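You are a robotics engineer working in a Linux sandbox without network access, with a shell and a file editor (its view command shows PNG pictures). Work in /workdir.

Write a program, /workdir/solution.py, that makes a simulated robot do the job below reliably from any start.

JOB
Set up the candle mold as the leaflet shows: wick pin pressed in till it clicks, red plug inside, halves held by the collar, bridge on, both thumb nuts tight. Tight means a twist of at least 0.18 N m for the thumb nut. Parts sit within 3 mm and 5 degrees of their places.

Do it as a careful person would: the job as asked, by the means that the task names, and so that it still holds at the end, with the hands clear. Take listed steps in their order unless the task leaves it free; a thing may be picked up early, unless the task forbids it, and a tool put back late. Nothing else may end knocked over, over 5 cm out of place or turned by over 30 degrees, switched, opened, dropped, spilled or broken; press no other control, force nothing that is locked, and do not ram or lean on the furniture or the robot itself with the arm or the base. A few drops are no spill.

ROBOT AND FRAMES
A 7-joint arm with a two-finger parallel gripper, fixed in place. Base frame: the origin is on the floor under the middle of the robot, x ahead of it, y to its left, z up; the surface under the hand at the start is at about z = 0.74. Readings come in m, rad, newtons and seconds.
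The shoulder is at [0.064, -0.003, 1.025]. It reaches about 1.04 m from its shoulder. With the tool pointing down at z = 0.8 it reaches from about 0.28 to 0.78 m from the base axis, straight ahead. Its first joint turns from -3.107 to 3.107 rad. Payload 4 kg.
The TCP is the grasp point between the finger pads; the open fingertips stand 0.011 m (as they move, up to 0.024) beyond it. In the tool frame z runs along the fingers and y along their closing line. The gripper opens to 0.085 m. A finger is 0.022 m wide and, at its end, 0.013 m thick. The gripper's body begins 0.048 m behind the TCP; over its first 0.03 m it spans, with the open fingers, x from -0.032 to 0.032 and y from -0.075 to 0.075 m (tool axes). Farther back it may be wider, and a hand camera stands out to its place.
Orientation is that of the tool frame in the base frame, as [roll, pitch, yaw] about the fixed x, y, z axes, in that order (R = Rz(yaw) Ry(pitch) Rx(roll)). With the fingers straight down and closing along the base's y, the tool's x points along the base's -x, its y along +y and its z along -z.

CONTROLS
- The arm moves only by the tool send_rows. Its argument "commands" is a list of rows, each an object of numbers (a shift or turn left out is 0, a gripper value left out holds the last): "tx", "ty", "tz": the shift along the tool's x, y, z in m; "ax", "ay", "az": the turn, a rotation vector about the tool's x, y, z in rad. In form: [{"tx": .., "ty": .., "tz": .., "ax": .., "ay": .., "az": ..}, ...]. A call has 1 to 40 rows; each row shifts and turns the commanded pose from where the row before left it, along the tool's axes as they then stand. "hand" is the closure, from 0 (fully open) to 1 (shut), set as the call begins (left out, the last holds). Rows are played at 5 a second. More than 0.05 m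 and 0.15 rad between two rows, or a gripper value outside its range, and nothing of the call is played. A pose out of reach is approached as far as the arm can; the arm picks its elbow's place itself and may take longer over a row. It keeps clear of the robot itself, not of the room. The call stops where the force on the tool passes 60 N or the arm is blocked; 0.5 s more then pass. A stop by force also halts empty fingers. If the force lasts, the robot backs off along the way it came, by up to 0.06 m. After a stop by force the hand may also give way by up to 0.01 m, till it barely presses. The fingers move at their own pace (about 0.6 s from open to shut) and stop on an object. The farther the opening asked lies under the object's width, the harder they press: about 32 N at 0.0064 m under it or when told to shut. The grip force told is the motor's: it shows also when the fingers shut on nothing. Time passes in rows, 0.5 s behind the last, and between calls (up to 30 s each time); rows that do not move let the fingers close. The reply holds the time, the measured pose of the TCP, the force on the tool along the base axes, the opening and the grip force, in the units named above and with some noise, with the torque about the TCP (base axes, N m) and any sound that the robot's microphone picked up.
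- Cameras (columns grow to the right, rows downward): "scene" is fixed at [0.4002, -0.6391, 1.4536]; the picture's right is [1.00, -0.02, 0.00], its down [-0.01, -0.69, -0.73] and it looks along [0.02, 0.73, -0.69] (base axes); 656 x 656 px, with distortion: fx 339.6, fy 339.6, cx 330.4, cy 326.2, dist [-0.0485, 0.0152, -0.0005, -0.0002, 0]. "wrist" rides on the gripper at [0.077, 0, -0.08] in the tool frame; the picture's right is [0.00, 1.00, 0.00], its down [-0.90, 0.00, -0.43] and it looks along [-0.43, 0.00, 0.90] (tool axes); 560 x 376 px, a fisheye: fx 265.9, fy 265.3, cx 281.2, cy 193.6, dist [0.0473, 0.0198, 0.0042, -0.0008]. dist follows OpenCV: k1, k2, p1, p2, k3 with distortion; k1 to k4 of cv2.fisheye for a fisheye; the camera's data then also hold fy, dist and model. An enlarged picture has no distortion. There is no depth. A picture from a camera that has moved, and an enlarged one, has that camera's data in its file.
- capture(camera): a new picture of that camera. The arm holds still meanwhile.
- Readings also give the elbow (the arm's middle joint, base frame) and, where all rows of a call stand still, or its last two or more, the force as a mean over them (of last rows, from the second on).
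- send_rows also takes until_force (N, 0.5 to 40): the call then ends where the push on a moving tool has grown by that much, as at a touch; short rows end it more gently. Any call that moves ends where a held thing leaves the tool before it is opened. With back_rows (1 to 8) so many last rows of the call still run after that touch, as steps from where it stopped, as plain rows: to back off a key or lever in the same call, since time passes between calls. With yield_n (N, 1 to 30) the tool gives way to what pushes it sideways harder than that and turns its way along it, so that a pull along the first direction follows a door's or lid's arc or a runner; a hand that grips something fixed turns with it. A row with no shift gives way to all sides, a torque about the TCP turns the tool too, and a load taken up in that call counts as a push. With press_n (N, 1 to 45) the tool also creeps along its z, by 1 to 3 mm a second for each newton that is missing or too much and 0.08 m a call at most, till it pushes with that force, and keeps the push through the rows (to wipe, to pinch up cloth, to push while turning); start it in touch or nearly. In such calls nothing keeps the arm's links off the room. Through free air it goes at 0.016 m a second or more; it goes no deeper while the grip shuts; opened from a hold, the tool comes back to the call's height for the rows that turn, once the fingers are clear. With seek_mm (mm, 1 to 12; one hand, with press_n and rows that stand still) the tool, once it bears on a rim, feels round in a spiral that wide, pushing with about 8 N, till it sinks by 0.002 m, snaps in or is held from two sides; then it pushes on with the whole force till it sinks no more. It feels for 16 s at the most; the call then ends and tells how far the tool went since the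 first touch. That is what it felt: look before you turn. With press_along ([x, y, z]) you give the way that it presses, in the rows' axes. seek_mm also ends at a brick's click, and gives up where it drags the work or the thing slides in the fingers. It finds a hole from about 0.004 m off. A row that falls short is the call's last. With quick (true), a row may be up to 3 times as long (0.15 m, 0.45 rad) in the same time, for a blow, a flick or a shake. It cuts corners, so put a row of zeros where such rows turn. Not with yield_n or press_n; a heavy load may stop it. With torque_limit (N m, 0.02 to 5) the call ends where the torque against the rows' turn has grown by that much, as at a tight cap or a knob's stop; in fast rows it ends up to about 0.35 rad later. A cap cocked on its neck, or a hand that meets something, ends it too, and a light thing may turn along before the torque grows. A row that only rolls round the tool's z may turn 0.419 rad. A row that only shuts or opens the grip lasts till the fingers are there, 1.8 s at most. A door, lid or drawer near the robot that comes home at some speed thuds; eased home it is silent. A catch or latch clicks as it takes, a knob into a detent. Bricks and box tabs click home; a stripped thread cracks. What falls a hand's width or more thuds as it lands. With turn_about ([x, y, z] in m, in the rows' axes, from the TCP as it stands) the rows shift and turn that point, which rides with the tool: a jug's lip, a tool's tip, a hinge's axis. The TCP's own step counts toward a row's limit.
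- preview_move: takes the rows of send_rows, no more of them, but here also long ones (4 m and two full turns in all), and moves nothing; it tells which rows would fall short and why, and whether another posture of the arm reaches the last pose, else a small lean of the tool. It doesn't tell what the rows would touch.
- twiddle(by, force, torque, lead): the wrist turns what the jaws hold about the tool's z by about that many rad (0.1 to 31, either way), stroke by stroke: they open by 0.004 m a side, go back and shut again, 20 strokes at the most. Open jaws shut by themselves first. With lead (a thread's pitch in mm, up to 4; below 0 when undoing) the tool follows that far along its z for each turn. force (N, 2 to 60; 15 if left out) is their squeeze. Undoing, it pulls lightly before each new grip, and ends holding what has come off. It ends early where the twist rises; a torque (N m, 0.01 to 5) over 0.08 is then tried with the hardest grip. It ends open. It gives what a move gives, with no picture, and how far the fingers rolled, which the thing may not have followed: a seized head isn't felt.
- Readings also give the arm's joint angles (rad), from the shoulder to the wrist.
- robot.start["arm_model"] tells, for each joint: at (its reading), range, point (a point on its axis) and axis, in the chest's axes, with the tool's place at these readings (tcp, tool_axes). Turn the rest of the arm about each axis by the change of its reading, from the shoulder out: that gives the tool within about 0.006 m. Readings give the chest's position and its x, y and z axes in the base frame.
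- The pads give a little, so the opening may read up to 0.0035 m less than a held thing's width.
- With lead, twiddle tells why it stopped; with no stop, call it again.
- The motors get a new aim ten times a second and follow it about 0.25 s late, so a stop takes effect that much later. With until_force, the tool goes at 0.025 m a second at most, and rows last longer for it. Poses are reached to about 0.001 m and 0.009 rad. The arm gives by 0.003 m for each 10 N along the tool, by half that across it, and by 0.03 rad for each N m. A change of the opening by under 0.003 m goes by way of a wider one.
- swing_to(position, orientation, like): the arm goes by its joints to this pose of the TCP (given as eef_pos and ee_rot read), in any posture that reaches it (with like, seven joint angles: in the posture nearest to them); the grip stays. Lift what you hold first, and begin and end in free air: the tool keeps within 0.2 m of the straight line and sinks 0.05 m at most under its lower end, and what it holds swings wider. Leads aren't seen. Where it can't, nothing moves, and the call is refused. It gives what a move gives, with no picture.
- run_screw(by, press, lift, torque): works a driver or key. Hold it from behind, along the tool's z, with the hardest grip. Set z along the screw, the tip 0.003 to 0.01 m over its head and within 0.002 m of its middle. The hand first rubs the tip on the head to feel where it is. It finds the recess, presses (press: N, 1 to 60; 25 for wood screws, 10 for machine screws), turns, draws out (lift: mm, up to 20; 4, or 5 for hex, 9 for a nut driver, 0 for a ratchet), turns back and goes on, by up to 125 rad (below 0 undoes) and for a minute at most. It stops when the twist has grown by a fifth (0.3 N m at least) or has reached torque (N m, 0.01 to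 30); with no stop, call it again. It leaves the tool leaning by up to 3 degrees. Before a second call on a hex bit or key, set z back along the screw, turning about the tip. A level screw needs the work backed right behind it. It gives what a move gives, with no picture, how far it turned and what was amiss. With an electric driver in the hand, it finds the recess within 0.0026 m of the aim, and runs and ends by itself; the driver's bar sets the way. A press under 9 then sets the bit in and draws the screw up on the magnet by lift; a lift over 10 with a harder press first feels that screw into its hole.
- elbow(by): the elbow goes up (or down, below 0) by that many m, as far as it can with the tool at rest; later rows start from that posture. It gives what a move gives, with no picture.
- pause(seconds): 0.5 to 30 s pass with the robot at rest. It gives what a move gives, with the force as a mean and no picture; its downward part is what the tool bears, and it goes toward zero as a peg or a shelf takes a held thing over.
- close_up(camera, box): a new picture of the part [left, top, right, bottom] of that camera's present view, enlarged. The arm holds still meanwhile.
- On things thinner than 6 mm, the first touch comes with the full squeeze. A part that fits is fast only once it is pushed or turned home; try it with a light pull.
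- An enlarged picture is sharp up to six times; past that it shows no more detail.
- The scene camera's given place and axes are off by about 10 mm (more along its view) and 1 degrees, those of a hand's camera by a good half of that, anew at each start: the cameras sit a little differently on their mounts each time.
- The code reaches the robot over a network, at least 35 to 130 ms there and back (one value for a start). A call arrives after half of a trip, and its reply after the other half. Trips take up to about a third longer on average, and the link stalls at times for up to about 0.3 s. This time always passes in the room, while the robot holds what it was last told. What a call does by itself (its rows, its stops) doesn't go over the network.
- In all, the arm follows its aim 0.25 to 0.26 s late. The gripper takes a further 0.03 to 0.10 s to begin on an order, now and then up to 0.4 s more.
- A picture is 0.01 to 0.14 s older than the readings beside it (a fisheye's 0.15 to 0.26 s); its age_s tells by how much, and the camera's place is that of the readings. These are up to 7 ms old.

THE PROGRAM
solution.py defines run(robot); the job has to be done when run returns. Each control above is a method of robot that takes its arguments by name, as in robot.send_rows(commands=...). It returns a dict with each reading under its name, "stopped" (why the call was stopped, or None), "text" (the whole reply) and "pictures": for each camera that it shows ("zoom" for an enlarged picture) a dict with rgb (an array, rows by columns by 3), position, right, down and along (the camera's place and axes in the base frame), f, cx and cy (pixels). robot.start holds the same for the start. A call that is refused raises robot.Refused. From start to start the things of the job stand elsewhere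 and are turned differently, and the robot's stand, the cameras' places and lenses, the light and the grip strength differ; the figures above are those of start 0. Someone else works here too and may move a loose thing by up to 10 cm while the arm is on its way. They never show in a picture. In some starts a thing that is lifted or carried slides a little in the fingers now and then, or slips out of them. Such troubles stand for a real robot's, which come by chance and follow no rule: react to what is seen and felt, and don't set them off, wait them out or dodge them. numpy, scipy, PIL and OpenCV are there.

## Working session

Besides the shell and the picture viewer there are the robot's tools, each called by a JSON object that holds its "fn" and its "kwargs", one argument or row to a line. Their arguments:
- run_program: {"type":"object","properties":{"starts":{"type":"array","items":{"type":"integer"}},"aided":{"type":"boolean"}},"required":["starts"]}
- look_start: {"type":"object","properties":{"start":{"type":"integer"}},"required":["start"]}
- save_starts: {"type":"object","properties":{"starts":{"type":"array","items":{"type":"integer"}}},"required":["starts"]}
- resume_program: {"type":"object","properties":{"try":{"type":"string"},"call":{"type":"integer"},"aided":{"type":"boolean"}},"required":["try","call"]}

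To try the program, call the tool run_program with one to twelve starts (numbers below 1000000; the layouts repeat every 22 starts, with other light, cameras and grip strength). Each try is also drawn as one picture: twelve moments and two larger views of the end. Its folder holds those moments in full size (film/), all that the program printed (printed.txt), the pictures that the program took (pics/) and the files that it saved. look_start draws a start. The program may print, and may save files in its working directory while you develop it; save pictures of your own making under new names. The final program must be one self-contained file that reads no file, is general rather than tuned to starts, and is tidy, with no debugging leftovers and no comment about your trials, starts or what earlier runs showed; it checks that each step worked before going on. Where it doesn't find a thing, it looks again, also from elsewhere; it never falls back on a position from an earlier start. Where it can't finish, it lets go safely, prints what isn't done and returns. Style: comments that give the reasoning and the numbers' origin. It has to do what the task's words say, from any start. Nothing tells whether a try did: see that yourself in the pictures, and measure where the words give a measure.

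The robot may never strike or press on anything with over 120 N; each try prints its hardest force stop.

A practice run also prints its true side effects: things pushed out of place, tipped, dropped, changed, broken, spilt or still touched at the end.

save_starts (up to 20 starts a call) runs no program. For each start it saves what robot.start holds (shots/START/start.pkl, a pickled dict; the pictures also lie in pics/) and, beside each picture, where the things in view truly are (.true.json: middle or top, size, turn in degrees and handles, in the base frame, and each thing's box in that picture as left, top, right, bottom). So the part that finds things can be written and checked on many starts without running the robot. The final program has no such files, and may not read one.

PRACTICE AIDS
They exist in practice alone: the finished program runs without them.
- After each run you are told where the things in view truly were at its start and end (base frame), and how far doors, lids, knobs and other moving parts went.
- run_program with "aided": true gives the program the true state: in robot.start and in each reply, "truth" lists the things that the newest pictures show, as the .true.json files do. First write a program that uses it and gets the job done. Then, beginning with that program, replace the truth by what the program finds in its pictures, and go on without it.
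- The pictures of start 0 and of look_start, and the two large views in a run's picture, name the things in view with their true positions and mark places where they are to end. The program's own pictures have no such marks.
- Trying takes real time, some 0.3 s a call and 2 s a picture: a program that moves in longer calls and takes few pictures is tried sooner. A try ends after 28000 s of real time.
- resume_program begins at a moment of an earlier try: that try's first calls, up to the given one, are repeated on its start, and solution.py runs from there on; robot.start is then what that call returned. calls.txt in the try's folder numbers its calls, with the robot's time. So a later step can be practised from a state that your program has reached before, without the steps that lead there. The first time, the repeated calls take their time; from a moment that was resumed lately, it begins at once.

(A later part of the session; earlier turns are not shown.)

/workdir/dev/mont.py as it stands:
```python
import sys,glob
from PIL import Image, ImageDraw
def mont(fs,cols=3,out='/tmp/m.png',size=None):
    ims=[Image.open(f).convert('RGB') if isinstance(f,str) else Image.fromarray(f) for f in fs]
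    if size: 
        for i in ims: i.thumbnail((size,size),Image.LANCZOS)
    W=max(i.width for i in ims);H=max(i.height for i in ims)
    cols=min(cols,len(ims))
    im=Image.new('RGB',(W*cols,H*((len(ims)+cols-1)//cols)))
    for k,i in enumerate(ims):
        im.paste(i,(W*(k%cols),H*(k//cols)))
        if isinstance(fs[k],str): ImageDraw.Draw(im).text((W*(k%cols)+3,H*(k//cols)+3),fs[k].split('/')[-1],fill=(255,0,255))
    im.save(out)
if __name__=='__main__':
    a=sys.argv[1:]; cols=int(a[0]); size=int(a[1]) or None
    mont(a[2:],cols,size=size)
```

View /tmp/m.png

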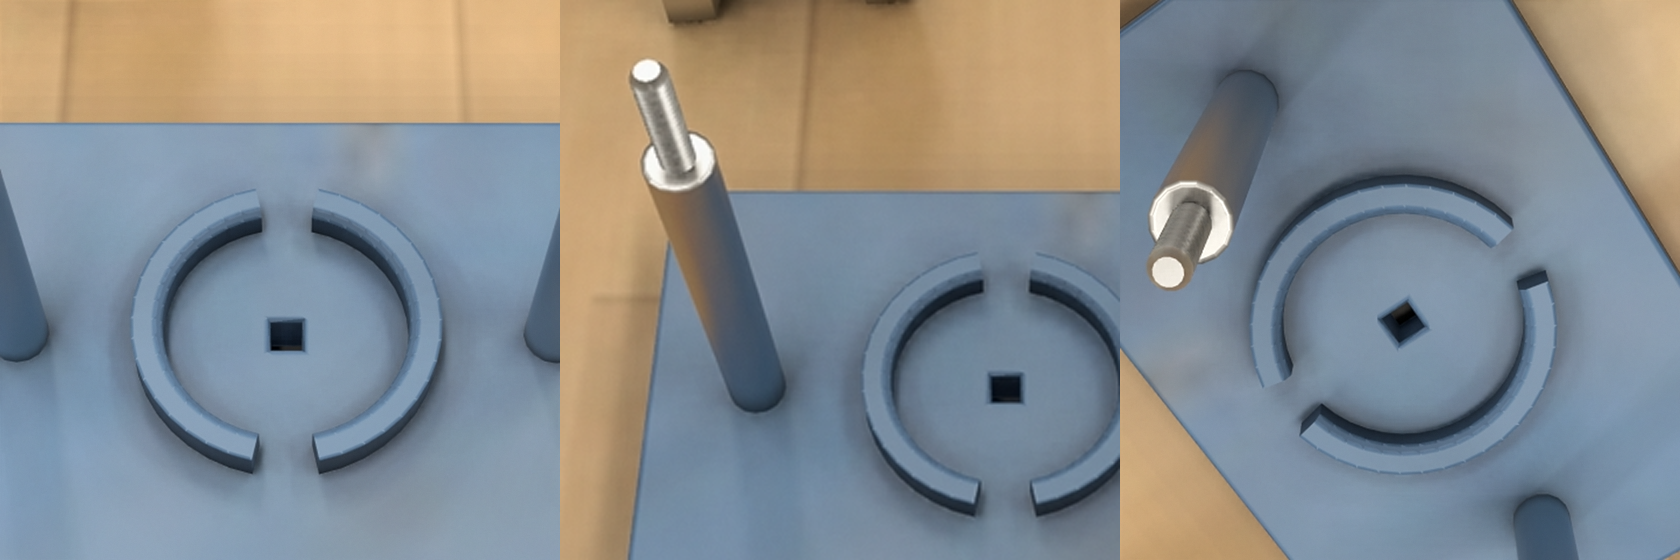

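```bash
cd /workdir/dev && cat > vis0.py <<'E'
import numpy as np, cv2, pickle
from scipy.spatial.transform import Rotation as Ro
from scipy.optimize import least_squares
from scipy.ndimage import map_coordinates, gaussian_filter
np.set_printoptions(precision=4,suppress=True,linewidth=200)
class View:
    def __init__(s,w,p=None,R=None):
        s.rgb=w['rgb']; s.img=cv2.GaussianBlur(w['rgb'].astype(np.float32),(0,0),0.8)
        C=np.array([w['right'],w['down'],w['along']]).T
        s.C0=Ro.from_matrix(C).as_matrix(); s.t0=np.array(w['position'],float)
        s.f=w['f'];s.c=np.array([w['cx'],w['cy']]); s.p=p;s.R=R; s.set(np.zeros(6))
    def set(s,h):
        s.C=s.C0@Ro.from_rotvec(h[3:6]).as_matrix(); s.t=s.t0+s.C0@h[:3]
    def proj(s,P):
        c=(P-s.t)@s.C
        return s.c+s.f*c[...,:2]/c[...,2:]
    def hit(s,uv,z):
        d=np.append((np.array(uv)-s.c)/s.f,1)@s.C.T
        return s.t+d*(z-s.t[2])/d[2]
def load(run):
    L=pickle.load(open(f'/workdir/runs/{run}/log.pkl','rb')); V=[]
    for r in L[1:]:
        if 'eef_pos' in r: p=np.array(r['eef_pos']);R=Ro.from_euler('xyz',r['ee_rot']).as_matrix()
        if r.get('pictures') and 'zoom' in r['pictures'] and r['pictures']['zoom']['rgb'].shape[0]==560:
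            V.append(View(r['pictures']['zoom'],p,R))
    return V
def circle(c,r,n=48,a0=0,a1=2*np.pi):
    a=a0+(a1-a0)*(np.arange(n)+.5)/n; N=np.c_[np.cos(a),np.sin(a),0*a]
    return np.array(c)+r*N,N
def line(a,b,N,n=20):
    t=(np.arange(n)+.5)[:,None]/n
    return np.array(a)*(1-t)+np.array(b)*t,np.tile(N,(n,1)).astype(float)
def normals(v,P,N):
    T=np.cross([0,0,1.],N); u=v.proj(P); t=v.proj(P+1e-4*T)-u; n=np.c_[t[:,1],-t[:,0]]; n/=np.linalg.norm(n,axis=1)[:,None]
    n*=np.sign(((v.proj(P+1e-4*N)-u)*n).sum(1))[:,None]
    return u,n
def search(v,P,N,w,rng,minr=1.5):
    u,n=normals(v,P,N); s=np.arange(-rng-1,rng+1.01,0.5)
    q=u[:,None]+s[None,:,None]*n[:,None]
    prof=cv2.remap(v.img,q[...,0].astype(np.float32),q[...,1].astype(np.float32),cv2.INTER_CUBIC,borderMode=cv2.BORDER_REPLICATE)
    g=prof[:,:-2]-prof[:,2:]
    g=np.linalg.norm(g,axis=2) if w is None else g@np.array(w,float)
    k=np.argmax(g[:,1:-1],1)+1; i=np.arange(len(P)); a,b,c=g[i,k-1],g[i,k],g[i,k+1]
    off=s[k+1]+0.5*0.5*(a-c)/np.minimum(a-2*b+c,-1e-6)
    ok=(b>minr)&(b>=a)&(b>=c)&(u>3).all(1)&(u<556).all(1)
    return u+off[:,None]*n,n,ok
def fit(V,model,x0,free,rngs,heye=None,verbose=True):
    x=dict(x0)
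    for rng in rngs:
        obs=[]
        for v in V:
            if heye: heye(v,x)
            obs.append([(search(v,P,N,w,rng),vis) for P,N,w,vis in model(x,v)])
        def res(z,split=False):
            y=dict(x); y.update(zip(free,z)); out=[]
            for v,o in zip(V,obs):
                if heye: heye(v,y)
                out.append([((v.proj(P)-q)*n).sum(1)[ok&vis] for (P,N,w,_),((q,n,ok),vis) in zip(model(y,v),o)])
            return out if split else np.concatenate([np.concatenate(o) for o in out])
        r=least_squares(res,[x[k] for k in free],loss='cauchy',f_scale=max(0.4,rng/6),x_scale=1e-3,max_nfev=15)
        x.update(zip(free,r.x))
        if verbose: print(rng,len(r.fun),np.median(abs(r.fun)))
    return x,res(r.x,True)
def draw(v,curves,scale=1):
    im=cv2.resize(v.rgb,None,fx=scale,fy=scale,interpolation=cv2.INTER_CUBIC)
    for P,N,w,vis in curves:
        for u in v.proj(P[vis]): cv2.circle(im,tuple(np.round(((u+.5)*scale-.5)*16).astype(int)),12,(255,0,255),-1,cv2.LINE_AA,4)
    return im
E
cat > ba1.py <<'E'
from vis0 import *
import sys
from mont import mont
V=load('005_start2')[:26:2]
MOUNT_P=np.array([0.077,0,-0.0794]); MOUNT_R=Ro.from_euler('xyz',[-0.445,0,np.pi/2]).as_matrix()
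if sys.argv[1]=='eef':
    for v in V: v.C0=v.R@MOUNT_R; v.t0=v.p+v.R@MOUNT_P
def heye(v,x): v.set(np.array([x['h%d'%i] for i in range(6)]))
stage=0
def model(x,v):
    out=[];a,b,z=x['a'],x['b'],x['z']; Rz=Ro.from_euler('z',x['yaw']).as_matrix(); o=np.array([x['x'],x['y'],0])
    def add(PN,w,sil=0):
        P,N=PN;P=P@Rz.T+o;N=N@Rz.T
        out.append((P,N,w,(((v.t-P)*N).sum(1)*sil<=0)))
    for s in (1,-1):
        add(line([s*b,-a*.95,z],[s*b,a*.95,z],[s,0,0],30),[-1,0,1],1)
        add(line([-b*.95,s*a,z],[b*.95,s*a,z],[0,s,0],20),[-1,0,1],1)
        if stage:
            h=x['hole']
            add(line([s*h,-h*.7,z],[s*h,h*.7,z],[s,0,0],6),[-.3,-.3,-.3])
            add(line([-h*.7,s*h,z],[h*.7,s*h,z],[0,s,0],6),[-.3,-.3,-.3])
            add(circle([0,s*x['post'],x['ztop']],x['rtop'],16),[.3,.3,.3])
            add(circle([0,s*x['post'],x['zsh']],x['rsh'],24),[.3,.3,.3])
    return out
x=dict(x=.64,y=.22,yaw=0,a=.075,b=.05,z=.756,hole=.003,post=.052,ztop=.858,rtop=.002,zsh=.836,rsh=.006,**{'h%d'%i:0 for i in range(6)})
H=['h%d'%i for i in range(6)]
x,r=fit(V,model,x,H+['x','y','yaw','z'],[30,12,5,3],heye);print({k:round(float(v),5) for k,v in x.items()})
stage=1
x,r=fit(V,model,x,['hole','post','ztop','rtop','zsh','rsh'],[8,6,4,3],heye)
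x,r=fit(V,model,x,list(x),[4,3,2,2],heye);print({k:round(float(v),5) for k,v in x.items()})
for o in r: print(np.array([np.median(c) if len(c) else np.nan for c in o]).round(2))
mont([draw(v,model(x,v)) for v in V[5:11]],3)
pickle.dump(x,open('x005_%s.pkl'%sys.argv[1],'wb'))
E
python3 ba1.py eef;  python3 ba1.py cam
```

```text
30 1059 0.4232485737291425
12 1063 0.40236820266165946
5 1048 0.3722582022649238
3 1041 0.3469448562573409
{'x': 0.64012, 'y': 0.2196, 'yaw': 0.00471, 'a': 0.075, 'b': 0.05, 'z': 0.75551, 'hole': 0.003, 'post': 0.052, 'ztop': 0.858, 'rtop': 0.002, 'zsh': 0.836, 'rsh': 0.006, 'h0': 0.00153, 'h1': -0.0079, 'h2': -0.00224, 'h3': -0.00292, 'h4': -0.00459, 'h5': -0.01014}
8 2387 0.48540310565400385
6 2389 0.47769522033639095
4 2368 0.4647978091718872
3 2350 0.4583587322026136
4 2366 0.30178536426357616
3 2344 0.3003116908989658
2 2326 0.2919952176472743
2 2328 0.29082859191994936
{'x': 0.64013, 'y': 0.2197, 'yaw': -0.00065, 'a': 0.08922, 'b': 0.05948, 'z': 0.74918, 'hole': 0.00392, 'post': 0.06186, 'ztop': 0.87132, 'rtop': 0.00235, 'zsh': 0.84447, 'rsh': 0.00665, 'h0': 0.00276, 'h1': -0.00332, 'h2': -0.05374, 'h3': -0.00053, 'h4': -0.00768, 'h5': -0.00532}
[ 0.01  0.32 -0.14  0.37 -0.01 -0.17   nan -0.61 -0.04 -0.76 -0.27  0.03]
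[ 0.6    nan  0.29 -0.09  0.02 -0.16 -0.58  0.11 -0.46 -0.15  0.   -0.21]
[-0.06   nan  0.09  0.12 -0.09 -0.09  0.05 -0.01  0.57 -0.12 -0.05 -0.06]
[-0.02 -0.28 -0.21 -0.49  0.02  0.3   0.05  0.24  0.2  -0.12 -0.01 -0.03]
[-0.61  0.71 -0.46  0.68 -0.04  0.04  0.56 -0.7   0.76 -0.9   0.02  0.43]
[-0.06  0.23 -0.02  0.62 -0.04 -0.02 -0.02 -0.34 -0.17 -0.42  0.04 -0.05]
[ 0.04 -0.72 -0.13 -0.34 -0.03  0.52 -0.22  0.47  0.07  0.26  0.04 -0.44]
[ 0.09 -0.03  0.28  0.27  0.01  0.08   nan -0.11  0.01  0.15 -0.02 -0.17]
[-0.01 -0.11 -0.23  0.11  0.07  0.08  0.08 -0.29  0.22 -0.39 -0.05  0.  ]
[-0.35 -0.58 -0.51 -0.07  0.39  0.27  0.25  0.35  0.4   0.39 -0.04 -0.2 ]
[ 1.25  0.1   1.45 -0.4   0.11  0.06 -1.21   nan -0.94 -0.26  0.2   0.35]
[ 0.08  0.34 -0.11  0.11  0.11 -0.04   nan   nan  0.32 -0.41 -0.04  0.07]
[ 0.06 -0.43 -0.61 -0.47  0.06  0.04   nan   nan  0.3   0.7  -0.01 -0.07]
30 1060 0.25389673829709936
12 1060 0.194825150758829
5 1044 0.18186295712806544
3 1043 0.17605390779766064
{'x': 0.63978, 'y': 0.22029, 'yaw': 0.0043, 'a': 0.075, 'b': 0.05, 'z': 0.75498, 'hole': 0.003, 'post': 0.052, 'ztop': 0.858, 'rtop': 0.002, 'zsh': 0.836, 'rsh': 0.006, 'h0': 0.00233, 'h1': -0.00706, 'h2': -0.00172, 'h3': 0.00022, 'h4': -0.00725, 'h5': -0.00948}
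8 2398 0.30996735706202355
6 2378 0.3162106820831663
4 2372 0.314553372212649
3 2353 0.30546382637870767
4 2369 0.2562605691615482
3 2350 0.2548332750539988
2 2330 0.2536746516409413
2 2334 0.2528541681904539
{'x': 0.63977, 'y': 0.22026, 'yaw': 0.00289, 'a': 0.07879, 'b': 0.0525, 'z': 0.75335, 'hole': 0.00344, 'post': 0.05464, 'ztop': 0.86106, 'rtop': 0.00207, 'zsh': 0.83739, 'rsh': 0.00588, 'h0': 0.00248, 'h1': -0.00658, 'h2': -0.01543, 'h3': -0.00139, 'h4': -0.00756, 'h5': -0.00814}
[ 0.65  0.26  0.58  0.01  0.02 -0.28   nan  0.24 -0.65 -0.57  0.09 -0.49]
[ 0.38   nan -0.06  0.21 -0.    0.07 -0.19  0.08 -0.24 -0.61 -0.    0.01]
[-0.02   nan  0.03  0.02 -0.06  0.03  0.1   0.11  0.54 -0.12 -0.04  0.04]
[-0.18 -0.1  -0.3  -0.33  0.02  0.31  0.01 -0.02  0.19 -0.4  -0.08 -0.08]
[-0.36  0.59 -0.32  0.55 -0.    0.39  0.39 -0.17  0.54 -0.53  0.15  0.31]
[-0.26 -0.42 -0.22 -0.03 -0.04  0.01  0.1   0.43  0.    0.14  0.04 -0.09]
[ 0.11  0.07 -0.08  0.29 -0.1   0.02 -0.19  0.03 -0.02 -0.45 -0.01 -0.05]
[ 0.09 -0.02  0.27  0.09  0.03  0.12   nan  0.1  -0.05  0.24  0.15 -0.12]
[-0.02 -0.32 -0.18 -0.06  0.05  0.09 -0.05 -0.11  0.1  -0.29 -0.1  -0.06]
[-0.48 -0.21 -0.62  0.22  0.01 -0.06  0.37  0.21  0.46  0.   -0.    0.03]
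[ 0.16 -0.08  0.36 -0.35 -0.03  0.03 -0.13   nan  0.05 -0.27  0.08  0.09]
[ 0.37 -0.26  0.27 -0.17  0.07 -0.11   nan   nan -0.27  0.19  0.05 -0.19]
[-0.26 -0.61 -0.94 -0.46  0.21  0.11   nan   nan  0.46  0.61 -0.06 -0.01]
```

View /tmp/m.png

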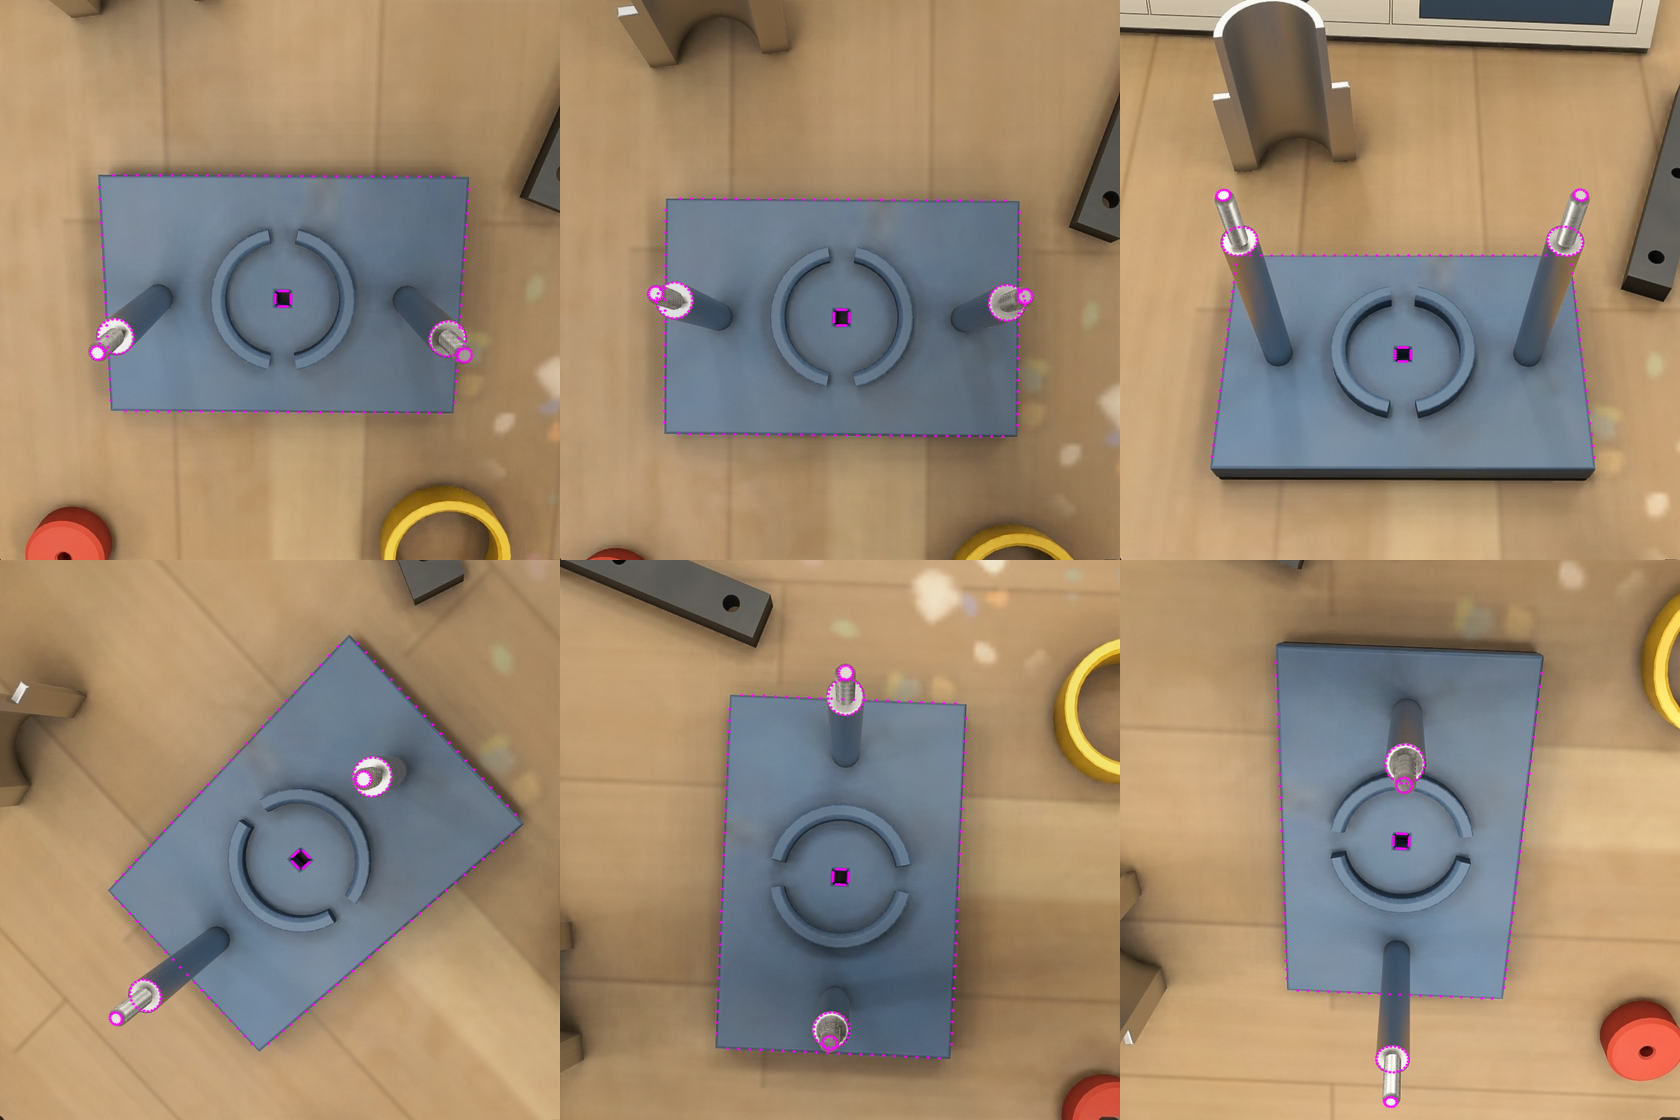

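```bash
cd /workdir/dev && cat > ba2.py <<'E'
from vis0 import *
import sys
from mont import mont
V=load('005_start2')[:26]
MOUNT_P=np.array([0.077,0,-0.0794]); MOUNT_R=Ro.from_euler('xyz',[-0.445,0,np.pi/2]).as_matrix()
for v in V:
    v.Cg,v.tg=v.C0,v.t0
def heye(v,x):
    B=Ro.from_rotvec([x['b0'],x['b1'],x['b2']]).as_matrix()
    if sys.argv[1]=='eef': v.C0=B@v.R@MOUNT_R; v.t0=v.p+B@v.R@MOUNT_P
    else: v.C0=B@v.Cg
    v.set(np.array([x['h%d'%i] for i in range(6)]))
def model(x,v):
    out=[];a,b,z=x['a'],x['b'],x['z']; Rz=Ro.from_euler('z',x['yaw']).as_matrix(); o=np.array([x['x'],x['y'],0])
    def add(PN,w,sil=0):
        P,N=PN;P=P@Rz.T+o;N=N@Rz.T
        out.append((P,N,w,(((v.t-P)*N).sum(1)*sil<=0)))
    for s in (1,-1):
        add(line([s*b,-a*.95,z],[s*b,a*.95,z],[s,0,0],30),[-1,0,1],1)
        add(line([-b*.95,s*a,z],[b*.95,s*a,z],[0,s,0],20),[-1,0,1],1)
        h=x['hole']; z2=x['z2']
        add(line([s*h,-h*.7,z2],[s*h,h*.7,z2],[s,0,0],6),[-.3,-.3,-.3])
        add(line([-h*.7,s*h,z2],[h*.7,s*h,z2],[0,s,0],6),[-.3,-.3,-.3])
        add(circle([0,s*x['post'],x['ztop']],x['rtop'],16),[.3,.3,.3])
        add(circle([0,s*x['post'],x['zsh']],x['rsh'],24),[.3,.3,.3])
        add(circle([0,0,x['zr']],x['ro'],24,s*.3,s*2.84),[.3,.3,.3],-1)
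        add(circle([0,0,x['zr']],x['ri'],24,s*.3,s*2.84),[-.3,-.3,-.3],1)
    return out
x=dict(x=.6398,y=.2203,yaw=0.003,a=.075,b=.05,z=.755,z2=.755,hole=.003,post=.052,ztop=.858,rtop=.002,zsh=.835,rsh=.0056,zr=0.761,ro=0.029,ri=0.025,b0=0,b1=0,b2=0,h0=.0023,h1=-.007,h2=-.0017,h3=0,h4=-.007,h5=-.009)
fr=[k for k in x if k not in ('a','b','b0','b1','b2')]
x,r=fit(V,model,x,fr,[5,3,2],heye);print({k:round(float(v),5) for k,v in x.items()})
x,r=fit(V,model,x,fr+['b0','b1','b2'],[2,2],heye);print({k:round(float(v),5) for k,v in x.items()})
pickle.dump(x,open('x005_%s.pkl'%sys.argv[1],'wb'))
E
python3 ba2.py eef &  python3 ba2.py cam > /tmp/o; wait; cat /tmp/o
```

```text
5 4424 0.5316527733715879
3 4441 0.4692655251828172
2 4358 0.44569226404915496
{'x': 0.64015, 'y': 0.21967, 'yaw': -0.00098, 'a': 0.075, 'b': 0.05, 'z': 0.7555, 'z2': 0.75558, 'hole': 0.00325, 'post': 0.05202, 'ztop': 0.85829, 'rtop': 0.00197, 'zsh': 0.8357, 'rsh': 0.00562, 'zr': 0.76135, 'ro': 0.02933, 'ri': 0.02382, 'b0': 0.0, 'b1': 0.0, 'b2': 0.0, 'h0': 0.00235, 'h1': -0.00705, 'h2': -0.00244, 'h3': -0.00021, 'h4': -0.00763, 'h5': -0.00541}
2 4353 0.42584686014430695
2 4358 0.4294419818709547
{'x': 0.64006, 'y': 0.21968, 'yaw': -0.00178, 'a': 0.075, 'b': 0.05, 'z': 0.75545, 'z2': 0.75553, 'hole': 0.00325, 'post': 0.052, 'ztop': 0.85828, 'rtop': 0.00197, 'zsh': 0.83568, 'rsh': 0.00561, 'zr': 0.76133, 'ro': 0.02932, 'ri': 0.02382, 'b0': 0.00021, 'b1': 0.00048, 'b2': -0.00082, 'h0': 0.0023, 'h1': -0.00697, 'h2': -0.00237, 'h3': 0.00013, 'h4': -0.0075, 'h5': -0.00538}
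5 4423 0.4485481043646541
3 4228 0.39741987108942484
2 4247 0.35024274289361956
{'x': 0.63976, 'y': 0.22026, 'yaw': 0.00313, 'a': 0.075, 'b': 0.05, 'z': 0.75489, 'z2': 0.75519, 'hole': 0.00323, 'post': 0.05198, 'ztop': 0.85764, 'rtop': 0.00197, 'zsh': 0.83509, 'rsh': 0.0056, 'zr': 0.76138, 'ro': 0.02936, 'ri': 0.02552, 'b0': 0.0, 'b1': 0.0, 'b2': 0.0, 'h0': 0.00229, 'h1': -0.00751, 'h2': -0.00179, 'h3': -0.00114, 'h4': -0.00728, 'h5': -0.00859}
2 4381 0.3096840598622551
2 4439 0.31260706387131043
{'x': 0.63943, 'y': 0.21983, 'yaw': -0.00082, 'a': 0.075, 'b': 0.05, 'z': 0.75476, 'z2': 0.75503, 'hole': 0.00321, 'post': 0.05194, 'ztop': 0.85758, 'rtop': 0.00197, 'zsh': 0.83506, 'rsh': 0.00561, 'zr': 0.76235, 'ro': 0.02954, 'ri': 0.02544, 'b0': -0.00149, 'b1': 0.00117, 'b2': -0.00085, 'h0': 0.00249, 'h1': -0.00724, 'h2': -0.00166, 'h3': -8e-05, 'h4': -0.00809, 'h5': -0.00546}
```

```bash
cd /workdir/dev && cat > meas.py <<'E'
from vis0 import *
from mont import mont
V=load('005_start2'); x=pickle.load(open('x005_cam.pkl','rb'))
B=Ro.from_rotvec([x['b0'],x['b1'],x['b2']]).as_matrix()
for v in V:
    v.C0=B@v.C0; v.t0=v.t0+[0.64-x['x'],0.22-x['y'],0.858-x['ztop']]; v.set(np.array([x['h%d'%i] for i in range(6)]))
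def ortho(v,c,z,half,res=0.0001):
    g=np.arange(-half,half,res)+res/2; X,Y=np.meshgrid(c[0]+g,c[1]-g)
    u=v.proj(np.dstack([X,Y,0*X+z])).astype(np.float32)
    return cv2.remap(v.rgb,u[...,0],u[...,1],cv2.INTER_CUBIC)
def grid(im,step=50):
    im=im.copy(); n=im.shape[0]
    for k in range(n//2%step,n,step):
        im[k,::6]=(0,0,255); im[::6,k]=(0,0,255)
    return im
if __name__=='__main__':
    def show(x): print({k:round(float(v),5) for k,v in x.items()})
    G=[.3,.3,.3]; nG=[-.3,-.3,-.3]
    def mk(fn):
        def model(x,v):
            out=[]
            for (P,N),w,sil in fn(x): out.append((P,N,w,(((v.t-P)*N).sum(1)*sil<=0)))
            return out
        return model
    ims=[]
    m=mk(lambda x:[(circle([x['x'],x['y'],x['z']],x['r']),[1,-1,0],1),(circle([x['x'],x['y'],x['zh']],x['rh']),[-1,0,0],-1)])
    x,r=fit(V[26:30],m,dict(x=.519,y=.32,z=.757,r=.0183,zh=.757,rh=.003),['x','y','z','r','zh','rh'],[10,6,4,3],verbose=False);show(x); ims+=[draw(v,m(x,v)) for v in V[28:30]]
    def half(x):
        a=x['a']; d=np.array([np.cos(a),np.sin(a),0]); t=np.array([-d[1],d[0],0]); c=np.array([x['x'],x['y'],x['z']])
        o=[(circle(c,x['ro'],40,a-1.5,a+1.5),[0,0,1],0),(circle(c,x['ri'],40,a-1.5,a+1.5),[0,0,-1],0)]
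        for s in (1,-1):
            o.append((line(c+s*t*.0205+d*x['e'],c+s*t*.022+d*x['e'],-d,5),[0,0,1],0))
            f=c*[1,1,0]+[0,0,x['zf']]
            o.append((line(f+s*t*.025+d*x['f0'],f+s*t*.030+d*x['f0'],-d,8),[0,0,1],0))
            o.append((line(f+s*t*.025+d*x['f1'],f+s*t*.030+d*x['f1'],d,8),[0,0,1],0))
            o.append((line(f+s*t*x['fr']+d*.0008,f+s*t*x['fr']+d*.0022,s*t,5),[0,0,1],0))
        return o
    m=mk(half); a=np.radians(174)
    x,r=fit(V[30:34],m,dict(x=.496-.0115*np.cos(a),y=.427-.0115*np.sin(a),a=a,z=.82,ro=.023,ri=.020,e=0,zf=.79,f0=0,f1=.003,fr=.031),['x','y','a','z','ro','ri','e'],[10,6,4,3],verbose=False)
    x,r=fit(V[30:34],m,x,['zf'],[25,20,10],verbose=False)
    x,r=fit(V[30:34],m,x,list(x),[6,4,3],verbose=False);show(x); ims+=[draw(v,m(x,v)) for v in V[31:34]]
    m=mk(lambda x:[(circle([x['x'],x['y'],x['z']],x['r']),[0,1,-1],1),(circle([x['x'],x['y'],x['zh']],x['rh']),[0,-1,0],0)])
    x,r=fit(V[34:38],m,dict(x=.521,y=.144,z=.757,r=.029,zh=.758,rh=.025),['x','y','z','r','zh','rh'],[10,6,4,3],verbose=False);show(x); ims+=[draw(v,m(x,v)) for v in V[36:38]]
    def br(x):
        a=x['a']; d=np.array([np.cos(a),np.sin(a),0]); t=np.array([-d[1],d[0],0]); c=np.array([x['x'],x['y'],x['z']])
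        o=[(circle(c,x['rm'],20),nG,-1)]
        for s in (1,-1):
            o.append((circle(c+s*d*x['p'],x['rs'],20),nG,-1))
            o.append((line(c+s*t*x['w']-d*.06,c+s*t*x['w']+d*.06,s*t,30),[-1,0,0],1))
            o.append((line(c+s*d*x['l']-t*.008,c+s*d*x['l']+t*.008,s*d,8),[-1,0,0],1))
        return o
    m=mk(br)
    x=dict(x=.74,y=.087,a=np.radians(160),z=.752,rm=.003,rs=.0035,p=.052,w=.01,l=.066)
    x,r=fit(V[38:42],m,x,list(x),[6,4,3],verbose=False);show(x); ims+=[draw(v,m(x,v)) for v in V[40:42]]
    m=mk(lambda x:[(circle([x['x'],x['y'],x['z']],x['r']),[0,1,0],0),(circle([x['x'],x['y'],x['zh']],x['rh']),[0,-1,0],0)])
    x,r=fit(V[42:46],m,dict(x=.62,y=-.027,z=.756,r=.013,zh=.756,rh=.004),['x','y','z','r','zh','rh'],[10,6,4,3],verbose=False);show(x); ims+=[draw(v,m(x,v)) for v in V[43:46]]
    mont(ims,4,size=480)
E
python3 meas.py
```

```text
{'x': 0.51928, 'y': 0.31986, 'z': 0.75538, 'r': 0.01839, 'zh': 0.75651, 'rh': 0.0032}
{'x': 0.50725, 'y': 0.42608, 'a': 3.03865, 'z': 0.81964, 'ro': 0.02274, 'ri': 0.01923, 'e': 0.00043, 'zf': 0.78727, 'f0': 0.00053, 'f1': 0.00354, 'fr': 0.03057}
{'x': 0.5204, 'y': 0.14405, 'z': 0.75746, 'r': 0.02897, 'zh': 0.75796, 'rh': 0.02503}
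{'x': 0.74027, 'y': 0.08725, 'a': 2.7883, 'z': 0.75197, 'rm': 0.00323, 'rs': 0.00359, 'p': 0.05196, 'w': 0.01013, 'l': 0.06601}
{'x': 0.61995, 'y': -0.02706, 'z': 0.75617, 'r': 0.01295, 'zh': 0.7562, 'rh': 0.00437}
```

View /tmp/m.png

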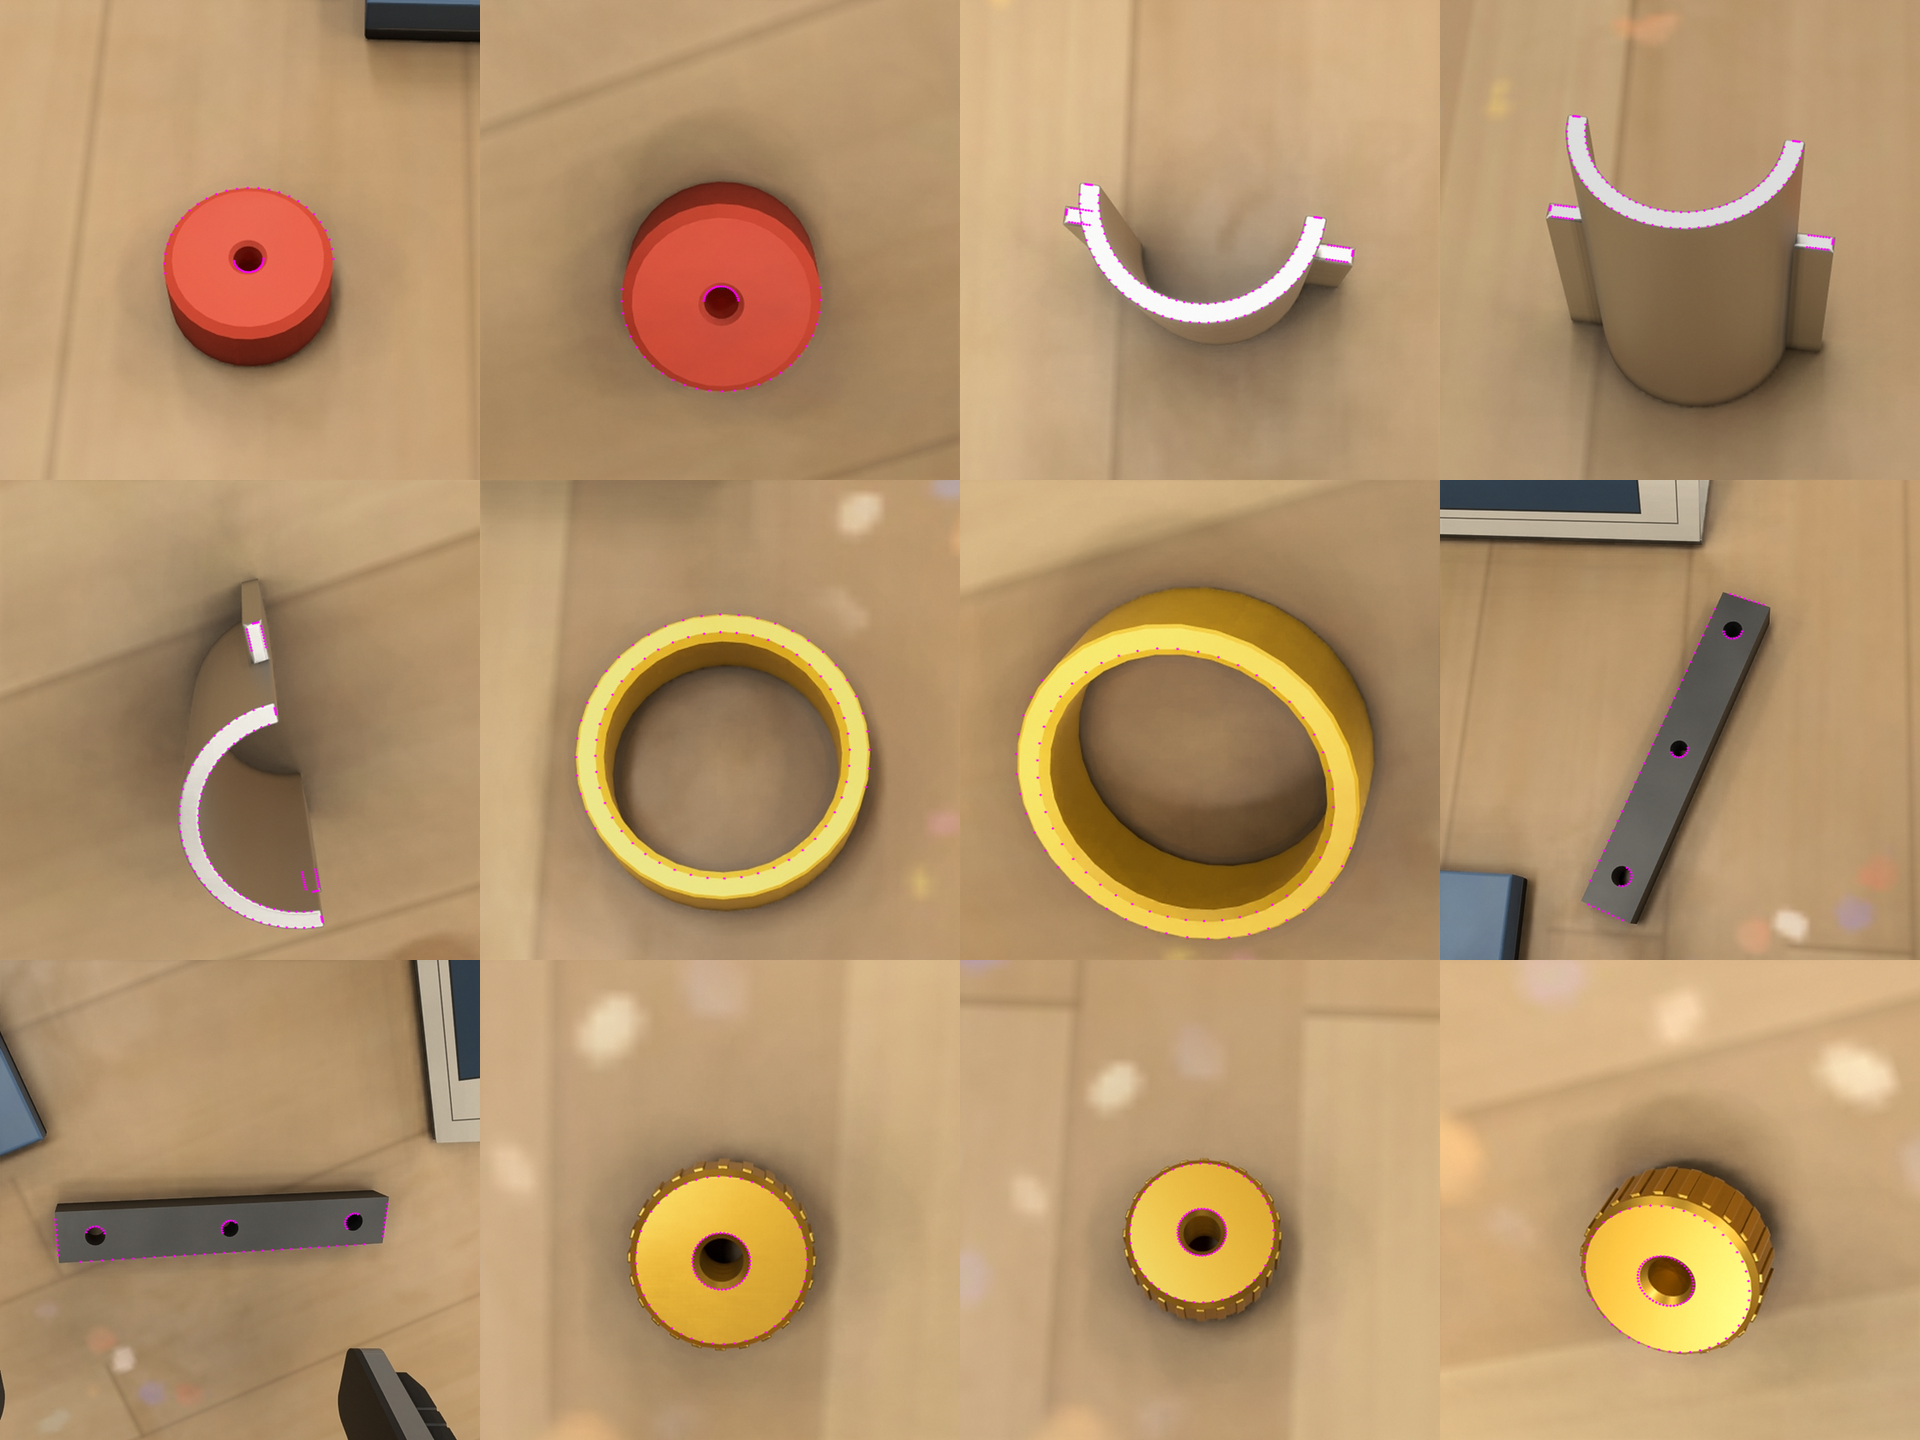

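```bash
cd /workdir/dev && cat > x1.py <<'E'
import numpy as np, pickle, os, time
from scipy.spatial.transform import Rotation as Ro
np.set_printoptions(precision=4,suppress=True,linewidth=200)
def pose_R(yaw,tilt=0.0):
    R=np.array([[np.cos(yaw),np.sin(yaw),0],[np.sin(yaw),-np.cos(yaw),0],[0,0,-1.]])
    return R@Ro.from_rotvec([0,tilt,0]).as_matrix()
STD=('t','eef_pos','ee_rot','ft_force','moment','gripper_width','grip_force','joint angles','elbow','chest position','chest axes')
class Arm:
    def __init__(s,robot):
        s.robot=robot; s.log=[]; s.take(robot.start)
        if 'eef_pos' not in robot.start: s.take(robot.pause(seconds=0.5))
    def take(s,r):
        s.r=r
        if 'eef_pos' in r:
            s.p=np.array(r['eef_pos']); s.R=Ro.from_euler('xyz',r['ee_rot']).as_matrix()
        s.log.append({k:v for k,v in r.items()})
        return r
    def show(s,tag=''):
        r=s.r
        print(tag,r['t'],s.p,r['ft_force'],r['moment'],r['gripper_width'],r['grip_force'],r['stopped'],[l for l in r['text'].split('\n') if l.split(':')[0] not in STD and 'joints allow' not in l])
    def rows(s,way,step=0.04,turn=0.14):
        p,R=s.p,s.R; out=[]
        for p1,R1 in way:
            p1=np.array(p1,float)
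            w=Ro.from_matrix(R.T@R1).as_rotvec()
            n=max(1,int(np.ceil(max(np.linalg.norm(p1-p)/step,np.linalg.norm(w)/turn))))
            d=(p1-p)/n
            for i in range(n):
                t=R.T@d
                out.append(dict(zip(('tx','ty','tz','ax','ay','az'),map(float,[*t,*(w/n)]))))
                R=R@Ro.from_rotvec(w/n).as_matrix()
            p,R=p1,R1
        return out,p,R
    def go(s,*way,step=0.04,turn=0.14,still=0,tag=None,**kw):
        rows,p,R=s.rows(way,step,turn)
        rows+=[{'tx':0.0}]*still
        for i in range(0,len(rows),40):
            r=s.take(s.robot.send_rows(commands=rows[i:i+40],**kw))
            if r['stopped']: break
        s.err=(s.p-p,Ro.from_matrix(s.R@R.T).as_rotvec())
        if tag: s.show(tag); print('     err',*s.err,r['joint angles'])
        elif r['stopped'] or 'reach' in r['text']: s.show('!!')
        return r
    def fine(s,p,R,n=3,verbose=False):
        for i in range(n):
            s.go((p,R),still=1)
            if verbose: print('   fine',s.err[0]*1000,s.err[1]*1000)
            if np.abs(s.err[0]).max()<0.00015 and np.abs(s.err[1]).max()<0.002: break
    def grip(s,w,tag='grip'):
        s.take(s.robot.send_rows(commands=[{'tx':0.0}]*3,hand=float(np.clip(1-w/0.085,0,1)))); s.show(tag)
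    def zoom(s,box,cam='wrist'):
        return s.take(s.robot.close_up(camera=cam,box=[int(b) for b in box]))
    def cap(s,cam='wrist'):
        return s.take(s.robot.capture(camera=cam))
    def scene_zoom(s,P,half=40):
        c=SCENE; d=np.array(P)-c['position']
        u=c['cx']+c['f']*(d@c['right'])/(d@c['along']); v=c['cy']+c['f']*(d@c['down'])/(d@c['along'])
        u=np.clip(u,half,656-half);v=np.clip(v,half,656-half)
        return s.zoom([u-half,v-half,u+half,v+half],'scene')
    def save(s): pickle.dump(s.log,open('log.pkl','wb'))
SCENE=pickle.load(open('/workdir/shots/2/start.pkl','rb'))['pictures']['scene']
MOUNT_P=np.array([0.077,0,-0.0794]); MOUNT_R=Ro.from_euler('xyz',[-0.445,0,np.pi/2]).as_matrix()
MOUNT_P=MOUNT_P+MOUNT_R@[0.0024,-0.0072,-0.0017]
def fish(P,p,R):
    c=(R@MOUNT_R).T@(np.array(P)-p-R@MOUNT_P)
    th=np.arctan2(np.hypot(c[0],c[1]),c[2]); k=[0.0473,0.0198,0.0042,-0.0008]
    d=th*(1+k[0]*th**2+k[1]*th**4+k[2]*th**6+k[3]*th**8); r=np.hypot(c[0],c[1])+1e-12
    return np.array([281.2+265.9*d*c[0]/r,193.6+265.3*d*c[1]/r]),np.linalg.norm(c)
def view_pose(P,dist,yaw,tilt=0.0,up=0.1):
    R=pose_R(yaw,tilt); ray=R@MOUNT_R@np.array([0,-np.sin(up),np.cos(up)])
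    return np.array(P)-dist*ray-R@MOUNT_P,R
def shoot(a,P,size):
    uv,d=fish(P,a.p,a.R); h=min(187,max(47,265.9*size/d/2))
    u=np.clip(uv[0],h,560-h); v=np.clip(uv[1],h,376-h)
    return a.zoom([u-h,v-h,u+h,v+h])
def ext(w): return 0.0243-0.057+np.sqrt(0.057**2-(w/2-0.006)**2)
Z=np.array([0,0,1.])
E
cat > e3.py <<'E'
def run(robot):
    a=Arm(robot)
    F=np.array([0.6401,0.2197,0.756])
    pin=np.array([0.7075,0.456,0.838])
    R=pose_R(np.pi,-0.5)
    tcp=lambda G,R: G-R@[0,0,0.012]
    a.go((tcp(pin+[-0.03,0,0.1],R),R),tag='over',hand=0.6)
    a.take(robot.elbow(by=0.2)); a.show('elbow'); print(a.r['joint angles'])
    for yaw in (np.pi-0.6,np.pi):
        R1=pose_R(yaw,-0.5)
        a.go((tcp(pin,R1)-R1@[0,0,0.07],R1),still=3,tag='view'); shoot(a,pin-[0,0,0.035],0.15)
    a.go((tcp(pin,R),R),step=0.02,tag='at'); a.fine(tcp(pin,R),R,verbose=True)
    shoot(a,pin-[0,0,0.035],0.15)
    a.grip(0); shoot(a,pin-[0,0,0.035],0.15)
    a.go((a.p+0.035*Z,R),step=0.01,still=3,tag='lift'); shoot(a,pin,0.15); shoot(a,pin-[0,0,0.056],0.04)
    R2=pose_R(np.pi-0.2,-0.5)
    a.go((tcp(pin+[-0.03,0,0.125],R),R),(tcp(F+[-0.02,0,0.21],R2),R2),step=0.025,tag='carry')
    a.go((tcp(F+[0,0,0.092+0.008],R2),R2),step=0.02); a.fine(tcp(F+[0,0,0.092+0.004],R2),R2,verbose=True)
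    shoot(a,F+0.04*Z,0.15); shoot(a,F,0.04); a.scene_zoom(F+0.06*Z)
    a.save()
E
cat x1.py e3.py > ../solution.py
```

```text
(no output)
```

{"fn": "run_program", "kwargs": {
  "starts": [2],
  "aided": true
}}

```text
start 2: the program ran to its end; ended at 25 s after 24 calls; force stops 0; side effects: pillar pin is still touched; picture: runs/006_start2/film.png
truly, at the start (base frame, m): mold plug middle [0.519, 0.32, 0.749], turned 5.0 degrees; mold half middle [0.767, 0.276, 0.78], turned 7.0 degrees; mold half middle [0.496, 0.427, 0.78], turned 174.0 degrees; mold collar middle [0.521, 0.144, 0.749], turned -87.0 degrees; wick bridge middle [0.74, 0.087, 0.746], turned 160.0 degrees; wick pin middle [0.709, 0.456, 0.804], turned 180.0 degrees; thumb nut middle [0.54, 0.003, 0.748], turned -38.0 degrees; thumb nut middle [0.62, -0.027, 0.748], turned -89.0 degrees; mold foot middle [0.64, 0.22, 0.799], turned -90.0 degrees
truly, at the end (base frame, m): mold plug middle [0.519, 0.32, 0.749], turned 5.0 degrees; mold half middle [0.767, 0.276, 0.78], turned 7.0 degrees; mold half middle [0.496, 0.427, 0.78], turned 174.0 degrees; mold collar middle [0.521, 0.144, 0.749], turned -87.0 degrees; wick bridge middle [0.74, 0.087, 0.746], turned 160.0 degrees; wick pin middle [0.642, 0.219, 0.818], turned 169.0 degrees; thumb nut middle [0.54, 0.003, 0.748], turned -38.0 degrees; thumb nut middle [0.62, -0.027, 0.748], turned -89.0 degrees; mold foot middle [0.64, 0.22, 0.799], turned -90.0 degrees; leaflet middle [0.943, 0.289, 0.873], turned -93.0 degrees; clay bowl bead middle [0.67, -0.185, 0.751], turned -70.0 degrees; clay wheel bead middle [0.58, -0.185, 0.748], turned -70.0 degrees
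over 2.9 [0.6725 0.455  0.9495] [-0.2, 0.0, 0.2] [0.0, 0.0, 0.01] 0.0342 0.0 None []
     err [ 0.0008 -0.001   0.001 ] [ 0.0032 -0.001   0.0001] [0.71, 0.948, -0.182, 0.798, 0.56, 1.091, 2.166]
elbow 3.8 [0.6724 0.4551 0.9495] [0.0, 0.3, 1.1] [-0.02, 0.01, -0.02] 0.0342 0.0 None ['out of reach, approached as far as the arm can: row 1']
[0.71, 0.948, -0.182, 0.798, 0.56, 1.091, 2.166]
view 6.2 [0.6732 0.4715 0.9201] [0.2, -0.8, 0.0] [0.01, 0.01, 0.04] 0.0342 0.0 None ['out of reach, approached as far as the arm can: row 4 (row 4: joint 4 at its end (1 is at the shoulder); short by 0.004 m and 0.052 rad)']
     err [-0.0019 -0.0067  0.0101] [-0.0003 -0.0033  0.1682] [0.838, 1.325, -0.035, 0.04, 0.511, 1.609, 1.93]
view 8.6 [0.6672 0.4559 0.9099] [0.8, 0.3, 0.4] [-0.01, 0.0, -0.01] 0.0342 0.1 None ['mean force: [-0.15, 0.01, -0.25]']
     err [-0.001  -0.0001 -0.0001] [ 0.0031 -0.001  -0.0059] [0.724, 0.965, -0.148, 0.885, 0.569, 0.997, 2.107]
at 10.1 [0.7027 0.4556 0.848 ] [-0.2, 0.4, 0.2] [-0.03, -0.02, -0.01] 0.0342 0.1 None []
     err [ 0.001  -0.0004 -0.0005] [-0.0032  0.001   0.0049] [0.695, 1.101, -0.147, 0.789, 0.578, 0.944, 2.138]
   fine [-1.2469  0.2     0.069 ] [-3.1487 -1.0104  4.8687]
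   fine [0.6531 0.     0.169 ] [ 4.0172 -3.0133 -4.3848]
   fine [-0.1469  0.3    -0.031 ] [-0.3439  8.0006 -3.7865]
grip 14.7 [0.7015 0.4556 0.8487] [-0.1, -1.0, 0.3] [-0.06, -0.03, -0.03] 0.0051 25.3 None ['mean force: [-0.03, -0.68, 0.13]']
lift 16.7 [0.7015 0.4561 0.8834] [1.4, 0.2, -1.3] [-0.02, 0.0, -0.02] 0.0051 25.1 None ['mean force: [-0.27, -0.04, -0.11]']
     err [ 0.      0.0005 -0.0003] [ 0.0032 -0.002   0.0053] [0.691, 1.061, -0.162, 0.766, 0.569, 0.997, 2.166]
carry 20.2 [0.6132 0.2218 0.9773] [-0.9, 0.3, -0.6] [-0.08, -0.01, -0.01] 0.0051 25.1 None []
     err [-0.0013  0.001   0.0008] [-0.002  -0.0027  0.0006] [0.483, 0.501, -0.101, 1.555, 0.564, 0.791, 2.037]
   fine [0.5384 0.057  0.369 ] [ 6.8824  4.7133 -1.4493]
   fine [-0.1616 -0.043   0.069 ] [-5.0075 -0.0088 -1.2764]
   fine [ 0.0384 -0.343   0.269 ] [ 4.4049 -2.9426 -0.9065]
```

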